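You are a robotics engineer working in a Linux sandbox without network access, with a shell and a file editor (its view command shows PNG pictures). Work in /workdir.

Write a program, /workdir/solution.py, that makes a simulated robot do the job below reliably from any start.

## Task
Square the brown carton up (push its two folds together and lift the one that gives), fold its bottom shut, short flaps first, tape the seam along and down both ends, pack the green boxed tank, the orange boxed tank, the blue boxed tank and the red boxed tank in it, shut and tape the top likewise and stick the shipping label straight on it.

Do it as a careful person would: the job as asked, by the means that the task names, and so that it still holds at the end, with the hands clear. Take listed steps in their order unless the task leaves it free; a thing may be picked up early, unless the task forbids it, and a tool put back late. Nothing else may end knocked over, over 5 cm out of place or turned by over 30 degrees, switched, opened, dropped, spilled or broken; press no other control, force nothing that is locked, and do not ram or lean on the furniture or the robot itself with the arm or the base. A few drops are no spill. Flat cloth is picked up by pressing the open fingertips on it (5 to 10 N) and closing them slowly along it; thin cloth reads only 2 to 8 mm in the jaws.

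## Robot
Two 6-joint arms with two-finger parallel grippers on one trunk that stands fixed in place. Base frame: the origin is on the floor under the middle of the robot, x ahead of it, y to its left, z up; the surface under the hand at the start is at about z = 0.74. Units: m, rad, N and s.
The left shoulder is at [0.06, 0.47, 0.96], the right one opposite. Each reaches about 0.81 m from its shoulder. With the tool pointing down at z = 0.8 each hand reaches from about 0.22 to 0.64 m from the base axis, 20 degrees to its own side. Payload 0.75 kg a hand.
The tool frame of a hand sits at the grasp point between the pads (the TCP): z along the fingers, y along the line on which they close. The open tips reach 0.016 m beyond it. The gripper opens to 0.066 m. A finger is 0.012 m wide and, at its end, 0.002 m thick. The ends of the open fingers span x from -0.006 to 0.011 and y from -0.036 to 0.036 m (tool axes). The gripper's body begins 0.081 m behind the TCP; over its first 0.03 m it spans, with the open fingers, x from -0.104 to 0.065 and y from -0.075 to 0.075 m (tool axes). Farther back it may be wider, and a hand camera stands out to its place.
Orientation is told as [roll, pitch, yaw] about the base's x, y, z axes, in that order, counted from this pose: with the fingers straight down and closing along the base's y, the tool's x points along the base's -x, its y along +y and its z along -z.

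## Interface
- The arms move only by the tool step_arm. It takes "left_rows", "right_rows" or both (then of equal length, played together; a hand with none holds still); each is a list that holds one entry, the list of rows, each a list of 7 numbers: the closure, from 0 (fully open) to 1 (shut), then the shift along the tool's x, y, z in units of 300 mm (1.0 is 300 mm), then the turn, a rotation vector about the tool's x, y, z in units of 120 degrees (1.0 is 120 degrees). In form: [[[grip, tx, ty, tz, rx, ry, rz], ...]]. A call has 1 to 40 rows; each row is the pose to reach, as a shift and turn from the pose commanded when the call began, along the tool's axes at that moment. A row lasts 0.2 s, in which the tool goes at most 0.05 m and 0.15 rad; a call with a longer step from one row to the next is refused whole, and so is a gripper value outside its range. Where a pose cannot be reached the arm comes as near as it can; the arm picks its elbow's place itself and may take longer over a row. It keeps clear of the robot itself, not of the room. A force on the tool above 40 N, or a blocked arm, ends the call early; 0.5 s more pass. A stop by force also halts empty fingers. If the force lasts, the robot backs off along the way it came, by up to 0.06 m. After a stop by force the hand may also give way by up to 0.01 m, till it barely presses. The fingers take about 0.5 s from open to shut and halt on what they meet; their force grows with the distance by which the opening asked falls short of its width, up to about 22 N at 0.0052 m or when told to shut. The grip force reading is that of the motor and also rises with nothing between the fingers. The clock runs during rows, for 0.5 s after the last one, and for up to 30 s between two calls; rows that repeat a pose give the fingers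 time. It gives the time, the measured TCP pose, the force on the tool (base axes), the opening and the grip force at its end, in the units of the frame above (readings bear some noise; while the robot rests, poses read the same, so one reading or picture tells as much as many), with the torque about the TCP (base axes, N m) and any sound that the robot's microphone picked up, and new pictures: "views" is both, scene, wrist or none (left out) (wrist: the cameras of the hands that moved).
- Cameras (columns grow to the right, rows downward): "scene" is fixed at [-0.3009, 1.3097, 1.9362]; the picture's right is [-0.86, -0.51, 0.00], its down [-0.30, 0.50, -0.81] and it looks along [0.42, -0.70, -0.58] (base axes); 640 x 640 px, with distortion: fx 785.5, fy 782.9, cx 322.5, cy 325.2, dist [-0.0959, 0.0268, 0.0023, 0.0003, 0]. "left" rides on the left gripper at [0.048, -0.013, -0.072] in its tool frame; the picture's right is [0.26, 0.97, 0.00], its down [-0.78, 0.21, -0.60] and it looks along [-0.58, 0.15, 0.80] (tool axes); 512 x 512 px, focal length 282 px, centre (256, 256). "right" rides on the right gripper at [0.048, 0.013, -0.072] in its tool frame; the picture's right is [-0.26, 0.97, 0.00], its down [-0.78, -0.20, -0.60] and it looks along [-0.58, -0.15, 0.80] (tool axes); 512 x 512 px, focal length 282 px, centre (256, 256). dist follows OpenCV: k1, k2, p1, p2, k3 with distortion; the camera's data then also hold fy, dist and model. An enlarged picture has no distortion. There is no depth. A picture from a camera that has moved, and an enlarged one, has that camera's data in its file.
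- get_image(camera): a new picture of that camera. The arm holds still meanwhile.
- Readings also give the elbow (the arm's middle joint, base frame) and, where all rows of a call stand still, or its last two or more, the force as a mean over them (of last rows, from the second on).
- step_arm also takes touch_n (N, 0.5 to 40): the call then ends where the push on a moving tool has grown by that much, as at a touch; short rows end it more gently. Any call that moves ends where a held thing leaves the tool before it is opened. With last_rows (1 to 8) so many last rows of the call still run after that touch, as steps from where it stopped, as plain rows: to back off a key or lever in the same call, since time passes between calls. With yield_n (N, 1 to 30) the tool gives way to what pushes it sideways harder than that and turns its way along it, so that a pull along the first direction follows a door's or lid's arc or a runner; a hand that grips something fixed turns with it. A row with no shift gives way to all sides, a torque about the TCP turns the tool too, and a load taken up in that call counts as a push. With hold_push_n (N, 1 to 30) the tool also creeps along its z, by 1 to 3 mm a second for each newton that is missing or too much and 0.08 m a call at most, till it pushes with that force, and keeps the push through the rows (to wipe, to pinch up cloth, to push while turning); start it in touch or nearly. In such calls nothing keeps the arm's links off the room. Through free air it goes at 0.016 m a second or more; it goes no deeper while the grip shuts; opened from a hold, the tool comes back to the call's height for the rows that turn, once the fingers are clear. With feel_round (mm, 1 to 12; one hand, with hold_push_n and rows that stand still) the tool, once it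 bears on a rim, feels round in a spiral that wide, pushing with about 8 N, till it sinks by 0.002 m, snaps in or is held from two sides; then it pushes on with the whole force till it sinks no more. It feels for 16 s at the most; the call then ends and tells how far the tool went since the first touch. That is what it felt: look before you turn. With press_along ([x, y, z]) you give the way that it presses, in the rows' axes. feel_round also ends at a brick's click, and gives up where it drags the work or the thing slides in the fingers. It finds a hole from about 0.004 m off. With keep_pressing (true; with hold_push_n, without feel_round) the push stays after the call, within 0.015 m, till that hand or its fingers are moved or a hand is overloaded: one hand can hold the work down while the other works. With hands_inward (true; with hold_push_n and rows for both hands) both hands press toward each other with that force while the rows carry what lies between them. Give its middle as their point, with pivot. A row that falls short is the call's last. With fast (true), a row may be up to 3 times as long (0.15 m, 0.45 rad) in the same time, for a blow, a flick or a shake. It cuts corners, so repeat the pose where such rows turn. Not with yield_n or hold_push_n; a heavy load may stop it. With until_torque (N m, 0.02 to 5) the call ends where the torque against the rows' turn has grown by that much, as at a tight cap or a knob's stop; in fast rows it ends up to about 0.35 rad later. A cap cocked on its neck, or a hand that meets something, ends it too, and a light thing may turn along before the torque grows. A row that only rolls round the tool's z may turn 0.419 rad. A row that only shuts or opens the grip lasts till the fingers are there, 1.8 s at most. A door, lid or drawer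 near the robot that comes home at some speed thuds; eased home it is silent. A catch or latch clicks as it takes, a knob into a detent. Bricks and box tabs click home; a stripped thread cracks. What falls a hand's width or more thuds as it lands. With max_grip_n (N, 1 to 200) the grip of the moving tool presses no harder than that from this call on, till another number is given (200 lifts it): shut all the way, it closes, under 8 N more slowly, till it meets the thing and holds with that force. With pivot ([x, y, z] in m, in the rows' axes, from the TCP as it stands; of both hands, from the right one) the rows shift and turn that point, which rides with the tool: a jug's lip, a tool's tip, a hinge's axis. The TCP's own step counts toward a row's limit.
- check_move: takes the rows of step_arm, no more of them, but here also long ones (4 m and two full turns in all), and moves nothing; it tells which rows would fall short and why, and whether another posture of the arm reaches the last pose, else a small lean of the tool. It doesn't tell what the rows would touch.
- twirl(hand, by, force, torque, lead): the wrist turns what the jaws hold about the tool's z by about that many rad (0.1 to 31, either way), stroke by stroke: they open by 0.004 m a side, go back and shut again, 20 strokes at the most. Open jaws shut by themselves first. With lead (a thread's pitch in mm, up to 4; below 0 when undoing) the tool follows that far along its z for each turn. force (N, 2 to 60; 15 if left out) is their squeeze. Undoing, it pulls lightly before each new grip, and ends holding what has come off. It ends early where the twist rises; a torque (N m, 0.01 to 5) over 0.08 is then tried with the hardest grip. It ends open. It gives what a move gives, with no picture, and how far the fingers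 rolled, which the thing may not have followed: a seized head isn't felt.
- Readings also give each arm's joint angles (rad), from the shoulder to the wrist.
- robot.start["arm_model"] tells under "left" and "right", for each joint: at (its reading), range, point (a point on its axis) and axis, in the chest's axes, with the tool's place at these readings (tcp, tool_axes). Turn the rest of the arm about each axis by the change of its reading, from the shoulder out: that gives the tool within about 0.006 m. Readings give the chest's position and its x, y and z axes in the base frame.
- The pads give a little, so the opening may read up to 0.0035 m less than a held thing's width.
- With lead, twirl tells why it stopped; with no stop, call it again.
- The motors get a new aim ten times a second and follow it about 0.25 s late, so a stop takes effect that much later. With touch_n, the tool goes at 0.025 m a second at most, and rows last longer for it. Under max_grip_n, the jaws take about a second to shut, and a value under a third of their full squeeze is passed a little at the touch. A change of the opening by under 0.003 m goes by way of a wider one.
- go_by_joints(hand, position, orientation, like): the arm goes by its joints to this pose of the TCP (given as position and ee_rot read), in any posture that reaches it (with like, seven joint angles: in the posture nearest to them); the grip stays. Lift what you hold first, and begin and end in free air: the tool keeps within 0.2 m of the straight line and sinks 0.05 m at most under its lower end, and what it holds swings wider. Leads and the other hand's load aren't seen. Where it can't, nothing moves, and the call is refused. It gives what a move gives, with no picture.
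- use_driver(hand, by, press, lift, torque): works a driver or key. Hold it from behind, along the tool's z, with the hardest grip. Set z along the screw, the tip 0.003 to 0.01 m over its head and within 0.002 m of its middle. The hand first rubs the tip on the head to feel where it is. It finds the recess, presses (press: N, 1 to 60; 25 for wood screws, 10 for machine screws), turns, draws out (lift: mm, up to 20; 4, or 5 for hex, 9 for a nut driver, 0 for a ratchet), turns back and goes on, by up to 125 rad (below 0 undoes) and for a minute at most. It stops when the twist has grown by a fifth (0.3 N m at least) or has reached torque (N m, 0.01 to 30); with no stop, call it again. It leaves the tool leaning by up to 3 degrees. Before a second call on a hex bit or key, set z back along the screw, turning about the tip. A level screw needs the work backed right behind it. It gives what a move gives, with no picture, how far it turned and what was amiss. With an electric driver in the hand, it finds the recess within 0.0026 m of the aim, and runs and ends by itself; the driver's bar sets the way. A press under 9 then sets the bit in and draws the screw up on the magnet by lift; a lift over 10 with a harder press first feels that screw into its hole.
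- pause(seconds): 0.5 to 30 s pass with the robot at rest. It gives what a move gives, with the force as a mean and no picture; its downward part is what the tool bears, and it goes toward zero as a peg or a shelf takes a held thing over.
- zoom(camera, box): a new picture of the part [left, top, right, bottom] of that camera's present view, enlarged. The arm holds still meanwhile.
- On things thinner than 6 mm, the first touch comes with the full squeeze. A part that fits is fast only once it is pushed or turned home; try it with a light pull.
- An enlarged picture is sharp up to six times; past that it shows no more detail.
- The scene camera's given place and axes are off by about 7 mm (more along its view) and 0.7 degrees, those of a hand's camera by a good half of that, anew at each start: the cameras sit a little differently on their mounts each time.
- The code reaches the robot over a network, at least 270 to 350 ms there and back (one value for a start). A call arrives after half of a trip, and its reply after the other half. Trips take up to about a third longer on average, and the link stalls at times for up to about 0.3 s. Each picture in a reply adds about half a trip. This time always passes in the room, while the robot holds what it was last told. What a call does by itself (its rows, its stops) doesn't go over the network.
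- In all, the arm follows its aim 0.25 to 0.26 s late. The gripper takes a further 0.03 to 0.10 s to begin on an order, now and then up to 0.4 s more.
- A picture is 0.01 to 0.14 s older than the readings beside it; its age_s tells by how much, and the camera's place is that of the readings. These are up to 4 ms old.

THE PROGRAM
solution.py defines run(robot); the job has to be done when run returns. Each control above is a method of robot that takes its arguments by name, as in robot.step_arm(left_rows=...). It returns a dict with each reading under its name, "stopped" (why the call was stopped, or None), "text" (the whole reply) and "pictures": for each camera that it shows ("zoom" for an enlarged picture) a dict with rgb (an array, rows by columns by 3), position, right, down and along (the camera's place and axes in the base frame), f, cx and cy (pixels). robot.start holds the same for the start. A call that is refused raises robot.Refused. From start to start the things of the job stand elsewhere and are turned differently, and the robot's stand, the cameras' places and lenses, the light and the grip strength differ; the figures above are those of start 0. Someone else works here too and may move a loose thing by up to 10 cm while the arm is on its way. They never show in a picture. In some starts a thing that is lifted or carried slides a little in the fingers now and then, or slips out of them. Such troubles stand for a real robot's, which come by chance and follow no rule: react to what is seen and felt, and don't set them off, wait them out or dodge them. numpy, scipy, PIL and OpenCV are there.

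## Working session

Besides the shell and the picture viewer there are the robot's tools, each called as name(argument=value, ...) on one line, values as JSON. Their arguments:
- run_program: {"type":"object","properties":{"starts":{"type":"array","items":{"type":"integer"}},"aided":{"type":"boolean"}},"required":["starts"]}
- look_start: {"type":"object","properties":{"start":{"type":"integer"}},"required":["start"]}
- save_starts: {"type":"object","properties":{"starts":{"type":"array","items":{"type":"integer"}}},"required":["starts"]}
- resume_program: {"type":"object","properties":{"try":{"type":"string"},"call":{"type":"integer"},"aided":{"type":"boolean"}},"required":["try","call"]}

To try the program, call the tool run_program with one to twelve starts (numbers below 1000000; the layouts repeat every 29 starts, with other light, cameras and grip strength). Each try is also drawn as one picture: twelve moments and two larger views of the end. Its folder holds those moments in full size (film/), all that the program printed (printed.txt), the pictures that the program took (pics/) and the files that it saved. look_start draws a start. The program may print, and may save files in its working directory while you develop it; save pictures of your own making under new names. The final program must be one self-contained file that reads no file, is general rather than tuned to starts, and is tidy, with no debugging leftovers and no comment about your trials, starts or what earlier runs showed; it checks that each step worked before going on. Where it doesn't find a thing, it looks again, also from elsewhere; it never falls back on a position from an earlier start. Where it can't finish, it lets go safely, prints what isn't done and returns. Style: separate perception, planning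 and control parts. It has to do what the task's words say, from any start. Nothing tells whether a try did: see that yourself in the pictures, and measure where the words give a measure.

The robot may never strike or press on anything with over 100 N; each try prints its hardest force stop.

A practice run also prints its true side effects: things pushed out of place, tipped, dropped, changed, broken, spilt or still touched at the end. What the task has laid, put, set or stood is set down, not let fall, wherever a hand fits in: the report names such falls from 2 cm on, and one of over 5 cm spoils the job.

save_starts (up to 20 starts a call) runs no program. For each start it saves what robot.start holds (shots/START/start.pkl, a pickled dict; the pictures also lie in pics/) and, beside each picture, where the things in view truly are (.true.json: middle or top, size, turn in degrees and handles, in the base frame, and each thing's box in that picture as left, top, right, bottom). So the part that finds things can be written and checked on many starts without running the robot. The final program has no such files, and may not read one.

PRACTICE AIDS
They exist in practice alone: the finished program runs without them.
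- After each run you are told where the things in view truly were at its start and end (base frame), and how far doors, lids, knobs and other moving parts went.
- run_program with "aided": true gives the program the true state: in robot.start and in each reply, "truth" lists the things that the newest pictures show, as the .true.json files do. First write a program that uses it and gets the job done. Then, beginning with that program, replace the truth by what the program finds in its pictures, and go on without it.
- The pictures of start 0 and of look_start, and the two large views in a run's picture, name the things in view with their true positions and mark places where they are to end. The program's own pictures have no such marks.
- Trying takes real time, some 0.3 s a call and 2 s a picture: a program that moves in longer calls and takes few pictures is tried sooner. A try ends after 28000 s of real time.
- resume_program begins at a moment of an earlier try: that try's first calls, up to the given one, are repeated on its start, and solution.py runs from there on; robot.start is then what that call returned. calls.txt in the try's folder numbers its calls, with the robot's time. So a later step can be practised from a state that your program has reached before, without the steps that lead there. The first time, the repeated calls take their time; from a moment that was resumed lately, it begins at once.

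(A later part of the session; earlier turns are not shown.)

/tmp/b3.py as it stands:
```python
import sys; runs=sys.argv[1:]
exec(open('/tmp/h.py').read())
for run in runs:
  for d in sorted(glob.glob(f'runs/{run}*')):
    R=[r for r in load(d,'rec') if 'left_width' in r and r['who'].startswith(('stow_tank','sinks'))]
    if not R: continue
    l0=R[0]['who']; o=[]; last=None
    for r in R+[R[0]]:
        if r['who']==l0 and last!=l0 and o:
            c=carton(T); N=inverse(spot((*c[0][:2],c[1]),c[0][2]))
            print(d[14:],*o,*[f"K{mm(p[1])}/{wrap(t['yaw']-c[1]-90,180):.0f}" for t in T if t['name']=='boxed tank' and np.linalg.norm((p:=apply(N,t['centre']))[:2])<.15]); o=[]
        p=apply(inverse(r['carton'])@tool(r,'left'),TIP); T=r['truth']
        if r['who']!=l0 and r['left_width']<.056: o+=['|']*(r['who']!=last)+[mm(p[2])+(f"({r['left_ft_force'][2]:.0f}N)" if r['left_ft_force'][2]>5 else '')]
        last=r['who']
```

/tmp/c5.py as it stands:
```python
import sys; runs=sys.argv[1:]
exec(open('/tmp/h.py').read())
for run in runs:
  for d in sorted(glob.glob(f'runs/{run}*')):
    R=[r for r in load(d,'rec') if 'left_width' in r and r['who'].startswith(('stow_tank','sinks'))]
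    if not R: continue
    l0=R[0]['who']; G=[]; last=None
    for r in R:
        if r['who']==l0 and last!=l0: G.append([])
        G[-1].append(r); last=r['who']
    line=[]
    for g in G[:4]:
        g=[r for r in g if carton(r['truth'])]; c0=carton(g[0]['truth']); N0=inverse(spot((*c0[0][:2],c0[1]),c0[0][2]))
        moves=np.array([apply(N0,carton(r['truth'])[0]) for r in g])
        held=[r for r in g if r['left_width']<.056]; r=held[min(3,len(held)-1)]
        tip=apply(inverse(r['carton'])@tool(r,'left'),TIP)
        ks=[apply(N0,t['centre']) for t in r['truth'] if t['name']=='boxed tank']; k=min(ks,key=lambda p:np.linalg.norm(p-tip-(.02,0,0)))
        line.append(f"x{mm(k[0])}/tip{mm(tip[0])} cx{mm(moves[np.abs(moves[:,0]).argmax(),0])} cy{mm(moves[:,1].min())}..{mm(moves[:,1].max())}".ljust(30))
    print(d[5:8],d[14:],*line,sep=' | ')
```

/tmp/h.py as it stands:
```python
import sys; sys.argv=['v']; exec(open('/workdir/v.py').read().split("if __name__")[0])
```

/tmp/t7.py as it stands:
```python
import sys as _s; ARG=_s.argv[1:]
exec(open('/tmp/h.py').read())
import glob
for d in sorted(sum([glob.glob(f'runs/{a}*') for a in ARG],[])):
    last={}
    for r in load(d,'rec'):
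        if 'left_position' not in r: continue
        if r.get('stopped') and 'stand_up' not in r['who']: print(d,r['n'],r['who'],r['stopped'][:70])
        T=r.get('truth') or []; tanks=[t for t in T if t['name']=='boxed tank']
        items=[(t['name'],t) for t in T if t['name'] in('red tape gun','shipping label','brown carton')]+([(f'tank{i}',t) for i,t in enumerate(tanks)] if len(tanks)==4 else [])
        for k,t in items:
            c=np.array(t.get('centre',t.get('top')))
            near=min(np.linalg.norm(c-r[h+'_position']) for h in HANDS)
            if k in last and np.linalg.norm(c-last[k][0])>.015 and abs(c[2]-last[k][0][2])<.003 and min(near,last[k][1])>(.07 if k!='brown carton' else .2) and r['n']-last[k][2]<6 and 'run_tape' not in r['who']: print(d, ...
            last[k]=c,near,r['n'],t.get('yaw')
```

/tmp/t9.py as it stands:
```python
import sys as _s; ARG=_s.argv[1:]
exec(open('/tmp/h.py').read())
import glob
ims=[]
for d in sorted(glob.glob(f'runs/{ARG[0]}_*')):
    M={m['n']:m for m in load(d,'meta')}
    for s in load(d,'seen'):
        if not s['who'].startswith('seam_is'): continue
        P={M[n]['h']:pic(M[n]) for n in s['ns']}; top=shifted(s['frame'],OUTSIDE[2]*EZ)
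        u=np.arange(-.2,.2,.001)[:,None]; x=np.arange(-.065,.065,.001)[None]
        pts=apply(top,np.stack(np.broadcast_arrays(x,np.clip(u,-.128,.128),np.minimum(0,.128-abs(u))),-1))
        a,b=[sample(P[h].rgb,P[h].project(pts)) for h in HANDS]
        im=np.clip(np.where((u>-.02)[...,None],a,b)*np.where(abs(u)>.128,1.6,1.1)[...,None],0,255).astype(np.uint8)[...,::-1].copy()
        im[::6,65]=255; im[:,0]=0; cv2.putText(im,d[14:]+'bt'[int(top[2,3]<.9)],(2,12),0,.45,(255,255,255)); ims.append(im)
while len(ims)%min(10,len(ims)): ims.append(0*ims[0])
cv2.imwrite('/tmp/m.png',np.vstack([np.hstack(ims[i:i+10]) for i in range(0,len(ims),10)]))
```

run_program(starts=[88,89,90,91,93,94,96,98,99], aided=true)

```text
start 88: the program ran to its end; ended at 1060 s after 501 calls; force stops 0; side effects: none; picture: runs/068_start88/film.png
truly, at the start (base frame, m): boxed tank middle [0.417, 0.205, 0.761], turned 3.0 degrees; brown carton inside top [0.387, 0.004, 0.823], turned -75.0 degrees; boxed tank middle [0.393, 0.326, 0.761], turned 123.0 degrees; boxed tank middle [0.58, 0.212, 0.761], turned -79.0 degrees; boxed tank middle [0.534, 0.356, 0.761], turned 113.0 degrees; shipping label middle [0.602, -0.51, 0.815], turned -105.0 degrees; brown carton back bottom flap middle [0.384, -0.163, 0.751], turned to 0.0 degrees (shut 90.0, open 0.0); brown carton front bottom flap middle [0.342, -0.009, 0.742], turned to 0.0 degrees (shut 90.0, open 0.0); brown carton back wall middle [0.472, -0.139, 0.751], turned to 178.0 degrees (shut 90.0, open 0.0); spray mask middle [0.495, 0.57, 0.754], turned -88.0 degrees; brown carton left bottom flap middle [0.334, 0.036, 0.748], turned to 0.0 degrees (shut 90.0, open 0.0); spray mask middle [0.425, 0.57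, 0.754], turned -89.0 degrees; spray mask middle [0.565, 0.57, 0.754], turned -92.0 degrees; brown carton left wall middle [0.418, 0.059, 0.748], turned to 2.0 degrees (shut 90.0, open 0.0); leaflet middle [0.734, 0.21, 0.873], turned -90.0 degrees; spray mask middle [0.635, 0.57, 0.754], turned -90.0 degrees
truly, at the end (base frame, m): brown carton middle [0.345, -0.128, 0.792], turned 139.0 degrees; shipping label middle [0.391, -0.108, 0.845], turned 47.0 degrees; brown carton right top flap middle [0.334, -0.007, 0.839], turned to 89.9 degrees (shut 90.0, open 0.0); brown carton front top flap middle [0.372, -0.097, 0.843], turned to 90.1 degrees (shut 90.0, open 0.0); brown carton back top flap middle [0.423, -0.033, 0.843], turned to 90.1 degrees (shut 90.0, open 0.0); brown carton left top flap middle [0.462, -0.123, 0.839], turned to 89.9 degrees (shut 90.0, open 0.0); brown carton right wall middle [0.302, 0.019, 0.792], turned to 88.4 degrees (shut 90.0, open 0.0); brown carton back wall middle [0.45, -0.002, 0.792], turned to 91.6 degrees (shut 90.0, open 0.0); brown carton left wall middle [0.493, -0.149, 0.792], turned to 88.4 degrees (shut 90.0, open 0.0); red tape gun middle [0.581, -0.36, 0.769], turned -3.0 degrees
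truly, parts that move: brown carton back bottom flap turns from 90 (shut) to 0 (open) degrees: 0 at the start, 0 to 90.3 on the way, 90 at the end; brown carton front bottom flap turns from 90 (shut) to 0 (open) degrees: 0 at the start, -1.5 to 90.3 on the way, 90 at the end; brown carton back wall turns from 90 (shut) to 0 (open) degrees: 178 at the start, 45 to 178 on the way, 91.6 at the end; brown carton left bottom flap turns from 90 (shut) to 0 (open) degrees: 0 at the start, -0.1 to 126.5 on the way, 89.7 at the end; brown carton left wall turns from 90 (shut) to 0 (open) degrees: 2 at the start, 2 to 135 on the way, 88.4 at the end; brown carton left top flap turns from 90 (shut) to 0 (open) degrees: 0 at the start, 0 to 123.4 on the way, 89.9 at the end; brown carton front top flap turns from 90 (shut) to 0 (open) degrees: 0 at the start, -31.8 to 90.3 on the way, 90.1 at the end; brown carton back top flap turns from 90 (shut) to 0 (open) degrees: 0 at the start, -34.8 to 90.3 on the way, 90.1 at the end

start 89: the program ran to its end; ended at 1410 s after 636 calls; force stops 0; side effects: none; picture: runs/068_start89/film.png
truly, at the start (base frame, m): brown carton middle [0.462, 0.035, 0.742], turned -101.0 degrees; boxed tank middle [0.369, 0.257, 0.761], turned -93.0 degrees; brown carton inside top [0.419, 0.043, 0.823], turned -101.0 degrees; boxed tank middle [0.403, 0.398, 0.761], turned -126.0 degrees; boxed tank middle [0.48, 0.229, 0.761], turned -20.0 degrees; boxed tank middle [0.527, 0.382, 0.761], turned 98.0 degrees; shipping label middle [0.596, -0.482, 0.815], turned -89.0 degrees; brown carton left bottom flap middle [0.385, 0.095, 0.748], turned to 0.0 degrees (shut 90.0, open 0.0); brown carton back bottom flap middle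 [0.343, -0.105, 0.751], turned to 0.0 degrees (shut 90.0, open 0.0); brown carton left wall middle [0.471, 0.079, 0.748], turned to 2.0 degrees (shut 90.0, open 0.0); brown carton front bottom flap middle [0.373, 0.052, 0.742], turned to 0.0 degrees (shut 90.0, open 0.0); brown carton right bottom flap middle [0.338, -0.15, 0.745], turned to -0.0 degrees (shut 90.0, open 0.0); brown carton back wall middle [0.432, -0.122, 0.751], turned to 178.0 degrees (shut 90.0, open 0.0); brown carton left top flap middle [0.557, 0.063, 0.748], turned to 0.0 degrees (shut 90.0, open 0.0); brown carton right wall middle [0.424, -0.167, 0.745], turned to 2.0 degrees (shut 90.0, open 0.0); leaflet middle [0.734, 0.26, 0.873], turned -90.0 degrees
truly, at the end (base frame, m): brown carton middle [0.345, -0.128, 0.792], turned 135.0 degrees; shipping label middle [0.391, -0.109, 0.845], turned 45.0 degrees; brown carton right top flap middle [0.341, -0.006, 0.839], turned to 89.9 degrees (shut 90.0, open 0.0); brown carton front top flap middle [0.374, -0.099, 0.843], turned to 90.2 degrees (shut 90.0, open 0.0); brown carton back top flap middle [0.428, -0.037, 0.843], turned to 90.0 degrees (shut 90.0, open 0.0); brown carton left top flap middle [0.46, -0.131, 0.839], turned to 89.9 degrees (shut 90.0, open 0.0); brown carton right wall middle [0.312, 0.022, 0.792], turned to 87.7 degrees (shut 90.0, open 0.0); brown carton back wall middle [0.457, -0.009, 0.792], turned to 92.3 degrees (shut 90.0, open 0.0); brown carton left wall middle [0.49, -0.159, 0.792], turned to 87.7 degrees (shut 90.0, open 0.0); red tape gun middle [0.616, -0.304, 0.769], turned -1.0 degrees
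truly, parts that move: brown carton left bottom flap turns from 90 (shut) to 0 (open) degrees: 0 at the start, -0.4 to 124.7 on the way, 89.7 at the end; brown carton back bottom flap turns from 90 (shut) to 0 (open) degrees: 0 at the start, -0.2 to 90.3 on the way, 90 at the end; brown carton left wall turns from 90 (shut) to 0 (open) degrees: 2 at the start, 2 to 132.7 on the way, 87.7 at the end; brown carton front bottom flap turns from 90 (shut) to 0 (open) degrees: 0 at the start, -1.4 to 90.3 on the way, 90 at the end; brown carton right bottom flap turns from 90 (shut) to 0 (open) degrees: -0 at the start, -0 to 127.5 on the way, 89.7 at the end; brown carton back wall turns from 90 (shut) to 0 (open) degrees: 178 at the start, 47.3 to 178 on the way, 92.3 at the end; brown carton left top flap turns from 90 (shut) to 0 (open) degrees: 0 at the start, 0 to 125.5 on the way, 89.9 at the end; brown carton right wall turns from 90 (shut) to 0 (open) degrees: 2 at the start, 2 to 132.7 on the way, 87.7 at the end
Setback: a hand has lost what it held.

start 90: the program ran to its end; ended at 1159 s after 536 calls; force stops 0; side effects: none; picture: runs/068_start90/film.png
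truly, at the start (base frame, m): brown carton middle [0.441, 0.073, 0.742], turned -78.0 degrees; boxed tank middle [0.407, 0.259, 0.761], turned 3.0 degrees; brown carton inside top [0.398, 0.064, 0.823], turned -78.0 degrees; boxed tank middle [0.392, 0.397, 0.761], turned -83.0 degrees; boxed tank middle [0.561, 0.28, 0.761], turned 2.0 degrees; boxed tank middle [0.502, 0.407, 0.761], turned -58.0 degrees; shipping label middle [0.721, -0.443, 0.815], turned -100.0 degrees; brown carton left top flap middle [0.517, 0.136, 0.748], turned to 0.0 degrees (shut 90.0, open 0.0); brown carton left wall middle [0.432, 0.117, 0.748], turned to 2.0 degrees (shut 90.0, open 0.0); spray mask middle [0.425, 0.62, 0.754], turned -89.0 degrees; brown carton back bottom flap middle [0.385, -0.102, 0.751], turned to 0.0 degrees (shut 90.0, open 0.0); leaflet middle [0.741, 0.249, 0.873], turned -89.0 degrees; spray mask middle [0.495, 0.62, 0.754], turned -88.0 degrees; brown carton left bottom flap middle [0.346, 0.099, 0.748], turned to 0.0 degrees (shut 90.0, open 0.0); brown carton front bottom flap middle [0.352, 0.054, 0.742], turned to 0.0 degrees (shut 90.0, open 0.0); brown carton front top flap middle [0.531, 0.092, 0.742], turned to 0.0 degrees (shut 90.0, open 0.0)
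truly, at the end (base frame, m): brown carton middle [0.346, -0.101, 0.792], turned 136.0 degrees; shipping label middle [0.387, -0.082, 0.845], turned 45.0 degrees; brown carton right top flap middle [0.34, 0.021, 0.839], turned to 89.8 degrees (shut 90.0, open 0.0); brown carton front top flap middle [0.375, -0.072, 0.843], turned to 90.1 degrees (shut 90.0, open 0.0); brown carton back top flap middle [0.427, -0.008, 0.843], turned to 90.0 degrees (shut 90.0, open 0.0); brown carton left top flap middle [0.462, -0.101, 0.839], turned to 89.8 degrees (shut 90.0, open 0.0); brown carton right wall middle [0.31, 0.048, 0.792], turned to 87.6 degrees (shut 90.0, open 0.0); brown carton back wall middle [0.455, 0.021, 0.792], turned to 92.4 degrees (shut 90.0, open 0.0); brown carton left wall middle [0.492, -0.128, 0.792], turned to 87.6 degrees (shut 90.0, open 0.0); red tape gun middle [0.525, -0.277, 0.769], turned -4.0 degrees
truly, parts that move: brown carton left top flap turns from 90 (shut) to 0 (open) degrees: 0 at the start, 0 to 123.2 on the way, 89.8 at the end; brown carton left wall turns from 90 (shut) to 0 (open) degrees: 2 at the start, 2 to 135 on the way, 87.6 at the end; brown carton back bottom flap turns from 90 (shut) to 0 (open) degrees: 0 at the start, 0 to 90.3 on the way, 90 at the end; brown carton left bottom flap turns from 90 (shut) to 0 (open) degrees: 0 at the start, 0 to 127 on the way, 89.7 at the end; brown carton front bottom flap turns from 90 (shut) to 0 (open) degrees: 0 at the start, -1.3 to 90.3 on the way, 90 at the end; brown carton front top flap turns from 90 (shut) to 0 (open) degrees: 0 at the start, -34.1 to 90.3 on the way, 90.1 at the end; brown carton back top flap turns from 90 (shut) to 0 (open) degrees: 0 at the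 start, -34 to 90.3 on the way, 90 at the end; brown carton back wall turns from 90 (shut) to 0 (open) degrees: 178 at the start, 45 to 178 on the way, 92.4 at the end

start 91: the program ran to its end; ended at 1153 s after 531 calls; force stops 0; side effects: none; picture: runs/068_start91/film.png
truly, at the start (base frame, m): brown carton middle [0.49, -0.03, 0.742], turned -90.0 degrees; boxed tank middle [0.482, 0.366, 0.761], turned 4.0 degrees; brown carton inside top [0.445, -0.03, 0.823], turned -90.0 degrees; boxed tank middle [0.368, 0.331, 0.761], turned 84.0 degrees; boxed tank middle [0.437, 0.182, 0.761], turned -2.0 degrees; boxed tank middle [0.547, 0.27, 0.761], turned 2.0 degrees; shipping label middle [0.605, -0.55, 0.815], turned -90.0 degrees; brown carton back bottom flap middle [0.399, -0.19, 0.751], turned to 0.0 degrees (shut 90.0, open 0.0); brown carton front bottom flap middle [0.399, -0.03, 0.742], turned to 0.0 degrees (shut 90.0, open 0.0); brown carton left bottom flap middle [0.403, 0.015, 0.748], turned to 0.0 degrees (shut 90.0, open 0.0); brown carton right bottom flap middle [0.403, -0.235, 0.745], turned to -0.0 degrees (shut 90.0, open 0.0); brown carton back wall middle [0.49, -0.19, 0.751], turned to 178.0 degrees (shut 90.0, open 0.0); brown carton left wall middle [0.49, 0.015, 0.748], turned to 2.0 degrees (shut 90.0, open 0.0); brown carton right wall middle [0.49, -0.235, 0.745], turned to 2.0 degrees (shut 90.0, open 0.0); spray mask middle [0.425, 0.52, 0.754], turned -89.0 degrees
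truly, at the end (base frame, m): brown carton middle [0.351, -0.136, 0.792], turned 137.0 degrees; shipping label middle [0.396, -0.117, 0.845], turned 46.0 degrees; brown carton right top flap middle [0.343, -0.014, 0.839], turned to 89.9 degrees (shut 90.0, open 0.0); brown carton front top flap middle [0.379, -0.106, 0.843], turned to 90.1 degrees (shut 90.0, open 0.0); brown carton back top flap middle [0.431, -0.042, 0.843], turned to 90.1 degrees (shut 90.0, open 0.0); brown carton left top flap middle [0.466, -0.135, 0.839], turned to 89.9 degrees (shut 90.0, open 0.0); brown carton right wall middle [0.312, 0.013, 0.792], turned to 87.6 degrees (shut 90.0, open 0.0); brown carton back wall middle [0.458, -0.013, 0.792], turned to 92.4 degrees (shut 90.0, open 0.0); brown carton left wall middle [0.497, -0.161, 0.792], turned to 87.6 degrees (shut 90.0, open 0.0); red tape gun middle [0.511, -0.411, 0.769], turned -7.0 degrees
truly, parts that move: brown carton back bottom flap turns from 90 (shut) to 0 (open) degrees: 0 at the start, -0.1 to 90.3 on the way, 90 at the end; brown carton front bottom flap turns from 90 (shut) to 0 (open) degrees: 0 at the start, -1.3 to 90.3 on the way, 90 at the end; brown carton left bottom flap turns from 90 (shut) to 0 (open) degrees: 0 at the start, -0.5 to 125.6 on the way, 89.7 at the end; brown carton right bottom flap turns from 90 (shut) to 0 (open) degrees: -0 at the start, -0 to 127.4 on the way, 89.7 at the end; brown carton back wall turns from 90 (shut) to 0 (open) degrees: 178 at the start, 47.3 to 178 on the way, 92.4 at the end; brown carton left wall turns from 90 (shut) to 0 (open) degrees: 2 at the start, 2 to 132.7 on the way, 87.6 at the end; brown carton right wall turns from 90 (shut) to 0 (open) degrees: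 2 at the start, 2 to 132.7 on the way, 87.6 at the end; brown carton left top flap turns from 90 (shut) to 0 (open) degrees: 0 at the start, 0 to 125.8 on the way, 89.9 at the end

start 93: the program ran to its end; ended at 1104 s after 515 calls; force stops 0; side effects: none; picture: runs/068_start93/film.png
truly, at the start (base frame, m): brown carton middle [0.49, 0.07, 0.742], turned -90.0 degrees; boxed tank middle [0.374, 0.346, 0.761], turned -15.0 degrees; brown carton inside top [0.445, 0.07, 0.823], turned -90.0 degrees; boxed tank middle [0.493, 0.45, 0.761], turned -168.0 degrees; boxed tank middle [0.52, 0.259, 0.761], turned -34.0 degrees; boxed tank middle [0.547, 0.37, 0.761], turned 2.0 degrees; shipping label middle [0.605, -0.45, 0.815], turned -90.0 degrees; brown carton back bottom flap middle [0.399, -0.09, 0.751], turned to 0.0 degrees (shut 90.0, open 0.0); brown carton back wall middle [0.49, -0.09, 0.751], turned to 178.0 degrees (shut 90.0, open 0.0); brown carton front bottom flap middle [0.399, 0.07, 0.742], turned to 0.0 degrees (shut 90.0, open 0.0); brown carton left bottom flap middle [0.403, 0.115, 0.748], turned to 0.0 degrees (shut 90.0, open 0.0); brown carton left wall middle [0.49, 0.115, 0.748], turned to 2.0 degrees (shut 90.0, open 0.0); brown carton back top flap middle [0.581, -0.09, 0.751], turned to 0.0 degrees (shut 90.0, open 0.0); brown carton front top flap middle [0.581, 0.07, 0.742], turned to 0.0 degrees (shut 90.0, open 0.0); brown carton left top flap middle [0.577, 0.115, 0.748], turned to 0.0 degrees (shut 90.0, open 0.0); red tape gun middle [0.509, -0.316, 0.769], turned 2.0 degrees
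truly, at the end (base frame, m): brown carton middle [0.36, -0.135, 0.792], turned 137.0 degrees; shipping label middle [0.402, -0.114, 0.845], turned 47.0 degrees; brown carton right top flap middle [0.351, -0.013, 0.839], turned to 89.8 degrees (shut 90.0, open 0.0); brown carton back top flap middle [0.439, -0.04, 0.843], turned to 90.0 degrees (shut 90.0, open 0.0); brown carton front top flap middle [0.388, -0.105, 0.843], turned to 90.1 degrees (shut 90.0, open 0.0); brown carton left top flap middle [0.476, -0.132, 0.839], turned to 89.8 degrees (shut 90.0, open 0.0); brown carton right wall middle [0.32, 0.013, 0.792], turned to 87.6 degrees (shut 90.0, open 0.0); brown carton back wall middle [0.467, -0.01, 0.792], turned to 92.4 degrees (shut 90.0, open 0.0); brown carton left wall middle [0.507, -0.158, 0.792], turned to 87.6 degrees (shut 90.0, open 0.0); red tape gun middle [0.511, -0.317, 0.769], turned -4.0 degrees
truly, parts that move: brown carton back bottom flap turns from 90 (shut) to 0 (open) degrees: 0 at the start, 0 to 90.3 on the way, 90 at the end; brown carton back wall turns from 90 (shut) to 0 (open) degrees: 178 at the start, 45 to 178 on the way, 92.4 at the end; brown carton front bottom flap turns from 90 (shut) to 0 (open) degrees: 0 at the start, -1.3 to 90.3 on the way, 90 at the end; brown carton left bottom flap turns from 90 (shut) to 0 (open) degrees: 0 at the start, 0 to 126.1 on the way, 89.7 at the end; brown carton left wall turns from 90 (shut) to 0 (open) degrees: 2 at the start, 2 to 135 on the way, 87.6 at the end; brown carton back top flap turns from 90 (shut) to 0 (open) degrees: 0 at the start, -31.9 to 90.3 on the way, 90 at the end; brown carton front top flap turns from 90 (shut) to 0 (open) degrees: 0 at the start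, -35.1 to 90.3 on the way, 90.1 at the end; brown carton left top flap turns from 90 (shut) to 0 (open) degrees: 0 at the start, 0 to 125.5 on the way, 89.8 at the end

start 94: the program ran to its end; ended at 1137 s after 543 calls; force stops 0; side effects: none; picture: runs/068_start94/film.png
truly, at the start (base frame, m): brown carton middle [0.44, 0.07, 0.742], turned -90.0 degrees; boxed tank middle [0.35, 0.275, 0.761], turned 3.0 degrees; brown carton inside top [0.395, 0.07, 0.823], turned -90.0 degrees; boxed tank middle [0.305, 0.422, 0.761], turned 118.0 degrees; boxed tank middle [0.497, 0.275, 0.761], turned -3.0 degrees; boxed tank middle [0.497, 0.37, 0.761], turned 2.0 degrees; shipping label middle [0.555, -0.45, 0.815], turned -90.0 degrees; brown carton back bottom flap middle [0.349, -0.09, 0.751], turned to 0.0 degrees (shut 90.0, open 0.0); brown carton back wall middle [0.44, -0.09, 0.751], turned to 178.0 degrees (shut 90.0, open 0.0); brown carton front bottom flap middle [0.349, 0.07, 0.742], turned to 0.0 degrees (shut 90.0, open 0.0); brown carton left bottom flap middle [0.353, 0.115, 0.748], turned to 0.0 degrees (shut 90.0, open 0.0); brown carton back top flap middle [0.531, -0.09, 0.751], turned to 0.0 degrees (shut 90.0, open 0.0); brown carton left wall middle [0.44, 0.115, 0.748], turned to 2.0 degrees (shut 90.0, open 0.0); brown carton front top flap middle [0.531, 0.07, 0.742], turned to 0.0 degrees (shut 90.0, open 0.0); leaflet middle [0.684, 0.26, 0.873], turned -90.0 degrees; brown carton left top flap middle [0.527, 0.115, 0.748], turned to 0.0 degrees (shut 90.0, open 0.0)
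truly, at the end (base frame, m): brown carton middle [0.346, -0.13, 0.792], turned 137.0 degrees; shipping label middle [0.389, -0.112, 0.845], turned 46.0 degrees; brown carton right top flap middle [0.337, -0.009, 0.839], turned to 89.9 degrees (shut 90.0, open 0.0); brown carton back top flap middle [0.425, -0.036, 0.843], turned to 90.1 degrees (shut 90.0, open 0.0); brown carton front top flap middle [0.373, -0.101, 0.843], turned to 90.2 degrees (shut 90.0, open 0.0); brown carton left top flap middle [0.461, -0.128, 0.839], turned to 89.9 degrees (shut 90.0, open 0.0); brown carton right wall middle [0.306, 0.018, 0.792], turned to 87.7 degrees (shut 90.0, open 0.0); brown carton back wall middle [0.452, -0.006, 0.792], turned to 92.3 degrees (shut 90.0, open 0.0); brown carton left wall middle [0.492, -0.154, 0.792], turned to 87.7 degrees (shut 90.0, open 0.0); red tape gun middle [0.459, -0.325, 0.769], turned 1.0 degrees
truly, parts that move: brown carton back bottom flap turns from 90 (shut) to 0 (open) degrees: 0 at the start, -0.2 to 90.3 on the way, 90 at the end; brown carton back wall turns from 90 (shut) to 0 (open) degrees: 178 at the start, 48.5 to 178 on the way, 92.3 at the end; brown carton front bottom flap turns from 90 (shut) to 0 (open) degrees: 0 at the start, -2 to 90.3 on the way, 90 at the end; brown carton left bottom flap turns from 90 (shut) to 0 (open) degrees: 0 at the start, -0.1 to 125.9 on the way, 89.7 at the end; brown carton back top flap turns from 90 (shut) to 0 (open) degrees: 0 at the start, -33.5 to 90.3 on the way, 90.1 at the end; brown carton left wall turns from 90 (shut) to 0 (open) degrees: 2 at the start, 2 to 131.5 on the way, 87.7 at the end; brown carton front top flap turns from 90 (shut) to 0 (open) degrees: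 0 at the start, -34.1 to 90.3 on the way, 90.2 at the end; brown carton left top flap turns from 90 (shut) to 0 (open) degrees: 0 at the start, 0 to 126.7 on the way, 89.9 at the end
Setback: a hand has lost what it held.

start 96: the program ran to its end; ended at 1095 s after 507 calls; force stops 0; side effects: none; picture: runs/068_start96/film.png
truly, at the start (base frame, m): brown carton middle [0.44, 0.07, 0.742], turned -90.0 degrees; boxed tank middle [0.35, 0.275, 0.761], turned 3.0 degrees; brown carton inside top [0.395, 0.07, 0.823], turned -90.0 degrees; boxed tank middle [0.35, 0.37, 0.761], turned -2.0 degrees; boxed tank middle [0.497, 0.275, 0.761], turned -3.0 degrees; boxed tank middle [0.494, 0.432, 0.761], turned 137.0 degrees; shipping label middle [0.555, -0.45, 0.815], turned -90.0 degrees; brown carton back bottom flap middle [0.349, -0.09, 0.751], turned to 0.0 degrees (shut 90.0, open 0.0); brown carton back wall middle [0.44, -0.09, 0.751], turned to 178.0 degrees (shut 90.0, open 0.0); leaflet middle [0.684, 0.26, 0.873], turned -90.0 degrees; brown carton front bottom flap middle [0.349, 0.07, 0.742], turned to 0.0 degrees (shut 90.0, open 0.0); brown carton left bottom flap middle [0.353, 0.115, 0.748], turned to 0.0 degrees (shut 90.0, open 0.0); brown carton back top flap middle [0.531, -0.09, 0.751], turned to 0.0 degrees (shut 90.0, open 0.0); brown carton left wall middle [0.44, 0.115, 0.748], turned to 2.0 degrees (shut 90.0, open 0.0); brown carton left top flap middle [0.527, 0.115, 0.748], turned to 0.0 degrees (shut 90.0, open 0.0); brown carton front top flap middle [0.531, 0.07, 0.742], turned to 0.0 degrees (shut 90.0, open 0.0)
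truly, at the end (base frame, m): brown carton middle [0.342, -0.132, 0.792], turned 138.0 degrees; shipping label middle [0.39, -0.112, 0.845], turned 48.0 degrees; brown carton right top flap middle [0.332, -0.01, 0.839], turned to 89.9 degrees (shut 90.0, open 0.0); brown carton back top flap middle [0.42, -0.036, 0.843], turned to 90.1 degrees (shut 90.0, open 0.0); brown carton front top flap middle [0.37, -0.101, 0.843], turned to 90.2 degrees (shut 90.0, open 0.0); brown carton left top flap middle [0.458, -0.128, 0.839], turned to 89.9 degrees (shut 90.0, open 0.0); brown carton right wall middle [0.301, 0.016, 0.792], turned to 87.6 degrees (shut 90.0, open 0.0); brown carton back wall middle [0.447, -0.006, 0.792], turned to 92.4 degrees (shut 90.0, open 0.0); brown carton left wall middle [0.489, -0.154, 0.792], turned to 87.6 degrees (shut 90.0, open 0.0); red tape gun middle [0.472, -0.313, 0.769], turned 2.0 degrees
truly, parts that move: brown carton back bottom flap turns from 90 (shut) to 0 (open) degrees: 0 at the start, 0 to 90.3 on the way, 90 at the end; brown carton back wall turns from 90 (shut) to 0 (open) degrees: 178 at the start, 45 to 178 on the way, 92.4 at the end; brown carton front bottom flap turns from 90 (shut) to 0 (open) degrees: 0 at the start, -1.3 to 90.3 on the way, 90 at the end; brown carton left bottom flap turns from 90 (shut) to 0 (open) degrees: 0 at the start, 0 to 127.2 on the way, 89.7 at the end; brown carton back top flap turns from 90 (shut) to 0 (open) degrees: 0 at the start, -33.4 to 90.3 on the way, 90.1 at the end; brown carton left wall turns from 90 (shut) to 0 (open) degrees: 2 at the start, 2 to 135 on the way, 87.6 at the end; brown carton left top flap turns from 90 (shut) to 0 (open) degrees: 0 at the start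, 0 to 125.6 on the way, 89.9 at the end; brown carton front top flap turns from 90 (shut) to 0 (open) degrees: 0 at the start, -34.4 to 90.3 on the way, 90.2 at the end

start 98: the program ran to its end; ended at 1177 s after 534 calls; force stops 0; side effects: none; picture: runs/068_start98/film.png
truly, at the start (base frame, m): brown carton middle [0.44, 0.02, 0.742], turned -90.0 degrees; boxed tank middle [0.35, 0.225, 0.761], turned 3.0 degrees; brown carton inside top [0.395, 0.02, 0.823], turned -90.0 degrees; boxed tank middle [0.344, 0.394, 0.761], turned 19.0 degrees; boxed tank middle [0.457, 0.23, 0.761], turned -84.0 degrees; boxed tank middle [0.524, 0.378, 0.761], turned 100.0 degrees; shipping label middle [0.555, -0.5, 0.815], turned -90.0 degrees; brown carton back bottom flap middle [0.349, -0.14, 0.751], turned to 0.0 degrees (shut 90.0, open 0.0); brown carton back wall middle [0.44, -0.14, 0.751], turned to 178.0 degrees (shut 90.0, open 0.0); brown carton front bottom flap middle [0.349, 0.02, 0.742], turned to 0.0 degrees (shut 90.0, open 0.0); brown carton left wall middle [0.44, 0.065, 0.748], turned to 2.0 degrees (shut 90.0, open 0.0); brown carton left bottom flap middle [0.353, 0.065, 0.748], turned to 0.0 degrees (shut 90.0, open 0.0); leaflet middle [0.684, 0.21, 0.873], turned -90.0 degrees; brown carton left top flap middle [0.527, 0.065, 0.748], turned to 0.0 degrees (shut 90.0, open 0.0); brown carton back top flap middle [0.531, -0.14, 0.751], turned to 0.0 degrees (shut 90.0, open 0.0); brown carton front top flap middle [0.531, 0.02, 0.742], turned to 0.0 degrees (shut 90.0, open 0.0)
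truly, at the end (base frame, m): brown carton middle [0.363, -0.115, 0.792], turned 136.0 degrees; shipping label middle [0.409, -0.098, 0.845], turned 44.0 degrees; brown carton right top flap middle [0.357, 0.007, 0.839], turned to 89.9 degrees (shut 90.0, open 0.0); brown carton back top flap middle [0.444, -0.023, 0.843], turned to 90.1 degrees (shut 90.0, open 0.0); brown carton front top flap middle [0.391, -0.086, 0.843], turned to 90.2 degrees (shut 90.0, open 0.0); brown carton left top flap middle [0.478, -0.116, 0.839], turned to 89.9 degrees (shut 90.0, open 0.0); brown carton right wall middle [0.327, 0.034, 0.792], turned to 87.6 degrees (shut 90.0, open 0.0); brown carton back wall middle [0.473, 0.006, 0.792], turned to 92.4 degrees (shut 90.0, open 0.0); brown carton left wall middle [0.508, -0.143, 0.792], turned to 87.6 degrees (shut 90.0, open 0.0); red tape gun middle [0.461, -0.371, 0.769], turned -3.0 degrees; leaflet middle [0.684, 0.21, 0.873], turned -90.0 degrees
truly, parts that move: brown carton back bottom flap turns from 90 (shut) to 0 (open) degrees: 0 at the start, -0.2 to 90.3 on the way, 90 at the end; brown carton back wall turns from 90 (shut) to 0 (open) degrees: 178 at the start, 45 to 178 on the way, 92.4 at the end; brown carton front bottom flap turns from 90 (shut) to 0 (open) degrees: 0 at the start, -1.4 to 90.3 on the way, 90 at the end; brown carton left wall turns from 90 (shut) to 0 (open) degrees: 2 at the start, 2 to 135 on the way, 87.6 at the end; brown carton left bottom flap turns from 90 (shut) to 0 (open) degrees: 0 at the start, 0 to 126.5 on the way, 89.7 at the end; brown carton left top flap turns from 90 (shut) to 0 (open) degrees: 0 at the start, 0 to 125.7 on the way, 89.9 at the end; brown carton back top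 flap turns from 90 (shut) to 0 (open) degrees: 0 at the start, -34 to 90.3 on the way, 90.1 at the end; brown carton front top flap turns from 90 (shut) to 0 (open) degrees: 0 at the start, -34.5 to 90.3 on the way, 90.2 at the end

start 99: the program ran to its end; ended at 1151 s after 544 calls; force stops 0; side effects: none; picture: runs/068_start99/film.png
truly, at the start (base frame, m): brown carton middle [0.504, 0.061, 0.742], turned -94.0 degrees; boxed tank middle [0.418, 0.271, 0.761], turned 143.0 degrees; brown carton inside top [0.459, 0.063, 0.823], turned -94.0 degrees; boxed tank middle [0.49, 0.406, 0.761], turned 14.0 degrees; boxed tank middle [0.569, 0.293, 0.761], turned -171.0 degrees; boxed tank middle [0.632, 0.414, 0.761], turned 84.0 degrees; shipping label middle [0.655, -0.45, 0.815], turned -90.0 degrees; brown carton back bottom flap middle [0.402, -0.093, 0.751], turned to 0.0 degrees (shut 90.0, open 0.0); brown carton left bottom flap middle [0.419, 0.111, 0.748], turned to 0.0 degrees (shut 90.0, open 0.0); brown carton front bottom flap middle [0.413, 0.066, 0.742], turned to 0.0 degrees (shut 90.0, open 0.0); brown carton left wall middle [0.507, 0.106, 0.748], turned to 2.0 degrees (shut 90.0, open 0.0); brown carton back wall middle [0.494, -0.099, 0.751], turned to 178.0 degrees (shut 90.0, open 0.0); brown carton left top flap middle [0.594, 0.1, 0.748], turned to 0.0 degrees (shut 90.0, open 0.0); brown carton back top flap middle [0.585, -0.105, 0.751], turned to 0.0 degrees (shut 90.0, open 0.0); brown carton front top flap middle [0.595, 0.055, 0.742], turned to 0.0 degrees (shut 90.0, open 0.0)
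truly, at the end (base frame, m): brown carton middle [0.361, -0.133, 0.792], turned 136.0 degrees; shipping label middle [0.414, -0.117, 0.845], turned 46.0 degrees; brown carton right top flap middle [0.354, -0.011, 0.839], turned to 89.9 degrees (shut 90.0, open 0.0); brown carton front top flap middle [0.389, -0.103, 0.843], turned to 90.2 degrees (shut 90.0, open 0.0); brown carton back top flap middle [0.441, -0.039, 0.843], turned to 90.1 degrees (shut 90.0, open 0.0); brown carton left top flap middle [0.477, -0.132, 0.839], turned to 89.9 degrees (shut 90.0, open 0.0); brown carton right wall middle [0.324, 0.016, 0.792], turned to 87.6 degrees (shut 90.0, open 0.0); brown carton back wall middle [0.47, -0.01, 0.792], turned to 92.4 degrees (shut 90.0, open 0.0); brown carton left wall middle [0.507, -0.159, 0.792], turned to 87.6 degrees (shut 90.0, open 0.0); brown carton back bottom flap middle [0.441, -0.039, 0.742], turned to 90.0 degrees (shut 90.0, open 0.0); red tape gun middle [0.557, -0.315, 0.769], turned 2.0 degrees
truly, parts that move: brown carton back bottom flap turns from 90 (shut) to 0 (open) degrees: 0 at the start, 0 to 90.3 on the way, 90 at the end; brown carton left bottom flap turns from 90 (shut) to 0 (open) degrees: 0 at the start, -0.1 to 125.7 on the way, 89.7 at the end; brown carton front bottom flap turns from 90 (shut) to 0 (open) degrees: 0 at the start, -1.4 to 90.3 on the way, 90 at the end; brown carton left wall turns from 90 (shut) to 0 (open) degrees: 2 at the start, 2 to 135 on the way, 87.6 at the end; brown carton back wall turns from 90 (shut) to 0 (open) degrees: 178 at the start, 45 to 178 on the way, 92.4 at the end; brown carton left top flap turns from 90 (shut) to 0 (open) degrees: 0 at the start, 0 to 125.6 on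 the way, 89.9 at the end; brown carton back top flap turns from 90 (shut) to 0 (open) degrees: 0 at the start, -34.8 to 90.3 on the way, 90.1 at the end; brown carton front top flap turns from 90 (shut) to 0 (open) degrees: 0 at the start, -34.5 to 90.3 on the way, 90.2 at the end
Setback: a hand has lost what it held.
```

```bash
cd /workdir; ./v.py log 068 | cut -c1-260; python3 /tmp/t7.py 068 | grep -v ' go:\|shove_aside\|sinks' | cut -c1-200; python3 /tmp/b3.py 068 | awk 'NR%4==0' | cut -c1-200; python3 /tmp/c5.py 068 | sed 's/\/tip-[0-9]*//g; s/  */ /g'; python3 /tmp/t9.py 068
```

```text
88 | S0@0 | S1@37 edge 305 | S2@89 | S3@142 | S4@204 | S5@234 | S6@341 | S7@390 | S8@453 | S9@501
89 | S0@0 | S1@37 edge 305 | S2@90 | S3@145 | S4@206 | S5@236 | SETBACK 285 a hand has lost what it held pack_tank:625 take_tank:538 | S6@361 | S7@410 | S8@571 | S9@636
90 | S0@0 | S1@37 edge 300 | S2@121 | S3@174 | S4@237 | S5@267 | S6@374 | S7@423 | S8@487 | S9@536
91 | S0@0 | S1@37 edge 295 | S2@105 | S3@160 | S4@225 | S5@255 | S6@361 | S7@410 | S8@476 | S9@531
93 | S0@0 | S1@37 edge 295 | S2@91 | S3@144 | S4@207 | S5@237 | S6@349 | S7@398 | S8@461 | S9@515
94 | S0@0 | S1@37 edge 250 | S2@92 | S3@147 | S4@221 | S5@251 | SETBACK 304 a hand has lost what it held pack_tank:625 take_tank:538 | S6@380 | S7@429 | S8@495 | S9@543
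96 | S0@0 | S1@37 edge 255 | S2@89 | S3@142 | S4@203 | S5@233 | S6@341 | S7@390 | S8@455 | S9@507
98 | S0@0 | S1@37 edge 245 | S2@104 | S3@157 | S4@221 | S5@251 | S6@360 | S7@409 | S8@474 | S9@534
99 | S0@0 | S1@37 edge 350 | S2@103 | S3@156 | S4@219 | S5@249 | SETBACK 302 a hand has lost what it held pack_tank:625 take_tank:538 | S6@381 | S7@430 | S8@492 | S9@544
runs/068_start89 285 take_tank:538 stopped in row 4 (left hand): the held thing left the tool; the comman
runs/068_start94 304 take_tank:538 stopped in row 4 (left hand): the held thing left the tool; the comman
runs/068_start99 296 grip_tank:523 tank1 490,406,761 -> 425,427,761 16.0 14.0
88 | 37 | 34 7 -13 | -17 K96/-0 K-40/-1 K27/-1
89 | 36 | 35 6 -12 | -20 K-98/2 K98/2 K-43/2 K27/-1
90 | 34 | 34 6 -14 | -21 K-99/2 K99/2 K28/-1
91 | 37 | 35 7 -12 | -19 K-95/1 K99/2 K-41/1 K29/0
93 | 32 | 32 4 -13 | -18(7N) K-96/1 K98/3 K-40/1 K29/-0
94 | 36 | 35 4 -13 | -17 K-94/-0 K96/-0 K-40/-0 K27/-0
96 | 33 | 33 6 -14 | -18 K-97/4 K96/-0 K-42/5 K27/-0
98 | 34 | 34 5 -14 | -16 K-93/1 K98/1 K-38/4 K28/-2
99 | 34 | 34 7 -11 | -20 K-96/2 K98/1 K-42/2 K28/0
068 | 88 | x-7 cx0 cy0..0 | x-12 cx0 cy0..0 | x-8 cx-2 cy-5..0 | x-11 cx0 cy0..0 
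068 | 89 | x-7 cx0 cy-1..0 | x-8 cx0 cy0..0 | x-4 cx-3 cy-2..0 | x-6 cx-1 cy0..3 
068 | 90 | x-8 cx0 cy0..0 | x-6 cx0 cy0..0 | x-7 cx-2 cy-2..0 | x-8 cx-1 cy0..2 
068 | 91 | x-10 cx0 cy0..0 | x-11 cx0 cy0..0 | x-8 cx-3 cy-3..0 | x-11 cx-1 cy0..2 
068 | 93 | x-11 cx-1 cy0..0 | x-10 cx0 cy0..0 | x-8 cx-4 cy-7..0 | x-8 cx-1 cy0..2 
068 | 94 | x-5 cx-1 cy0..0 | x-11 cx0 cy0..0 | x-8 cx-3 cy-6..0 | x-6 cx0 cy0..0 
068 | 96 | x-7 cx0 cy0..0 | x-6 cx0 cy0..0 | x-3 cx-3 cy-4..0 | x-6 cx-1 cy0..3 
068 | 98 | x-7 cx0 cy0..0 | x-7 cx-1 cy0..0 | x-5 cx-2 cy-4..0 | x-8 cx0 cy0..1 
068 | 99 | x-6 cx0 cy0..0 | x-6 cx-1 cy0..0 | x-6 cx-2 cy-3..0 | x-4 cx-1 cy0..3 
```

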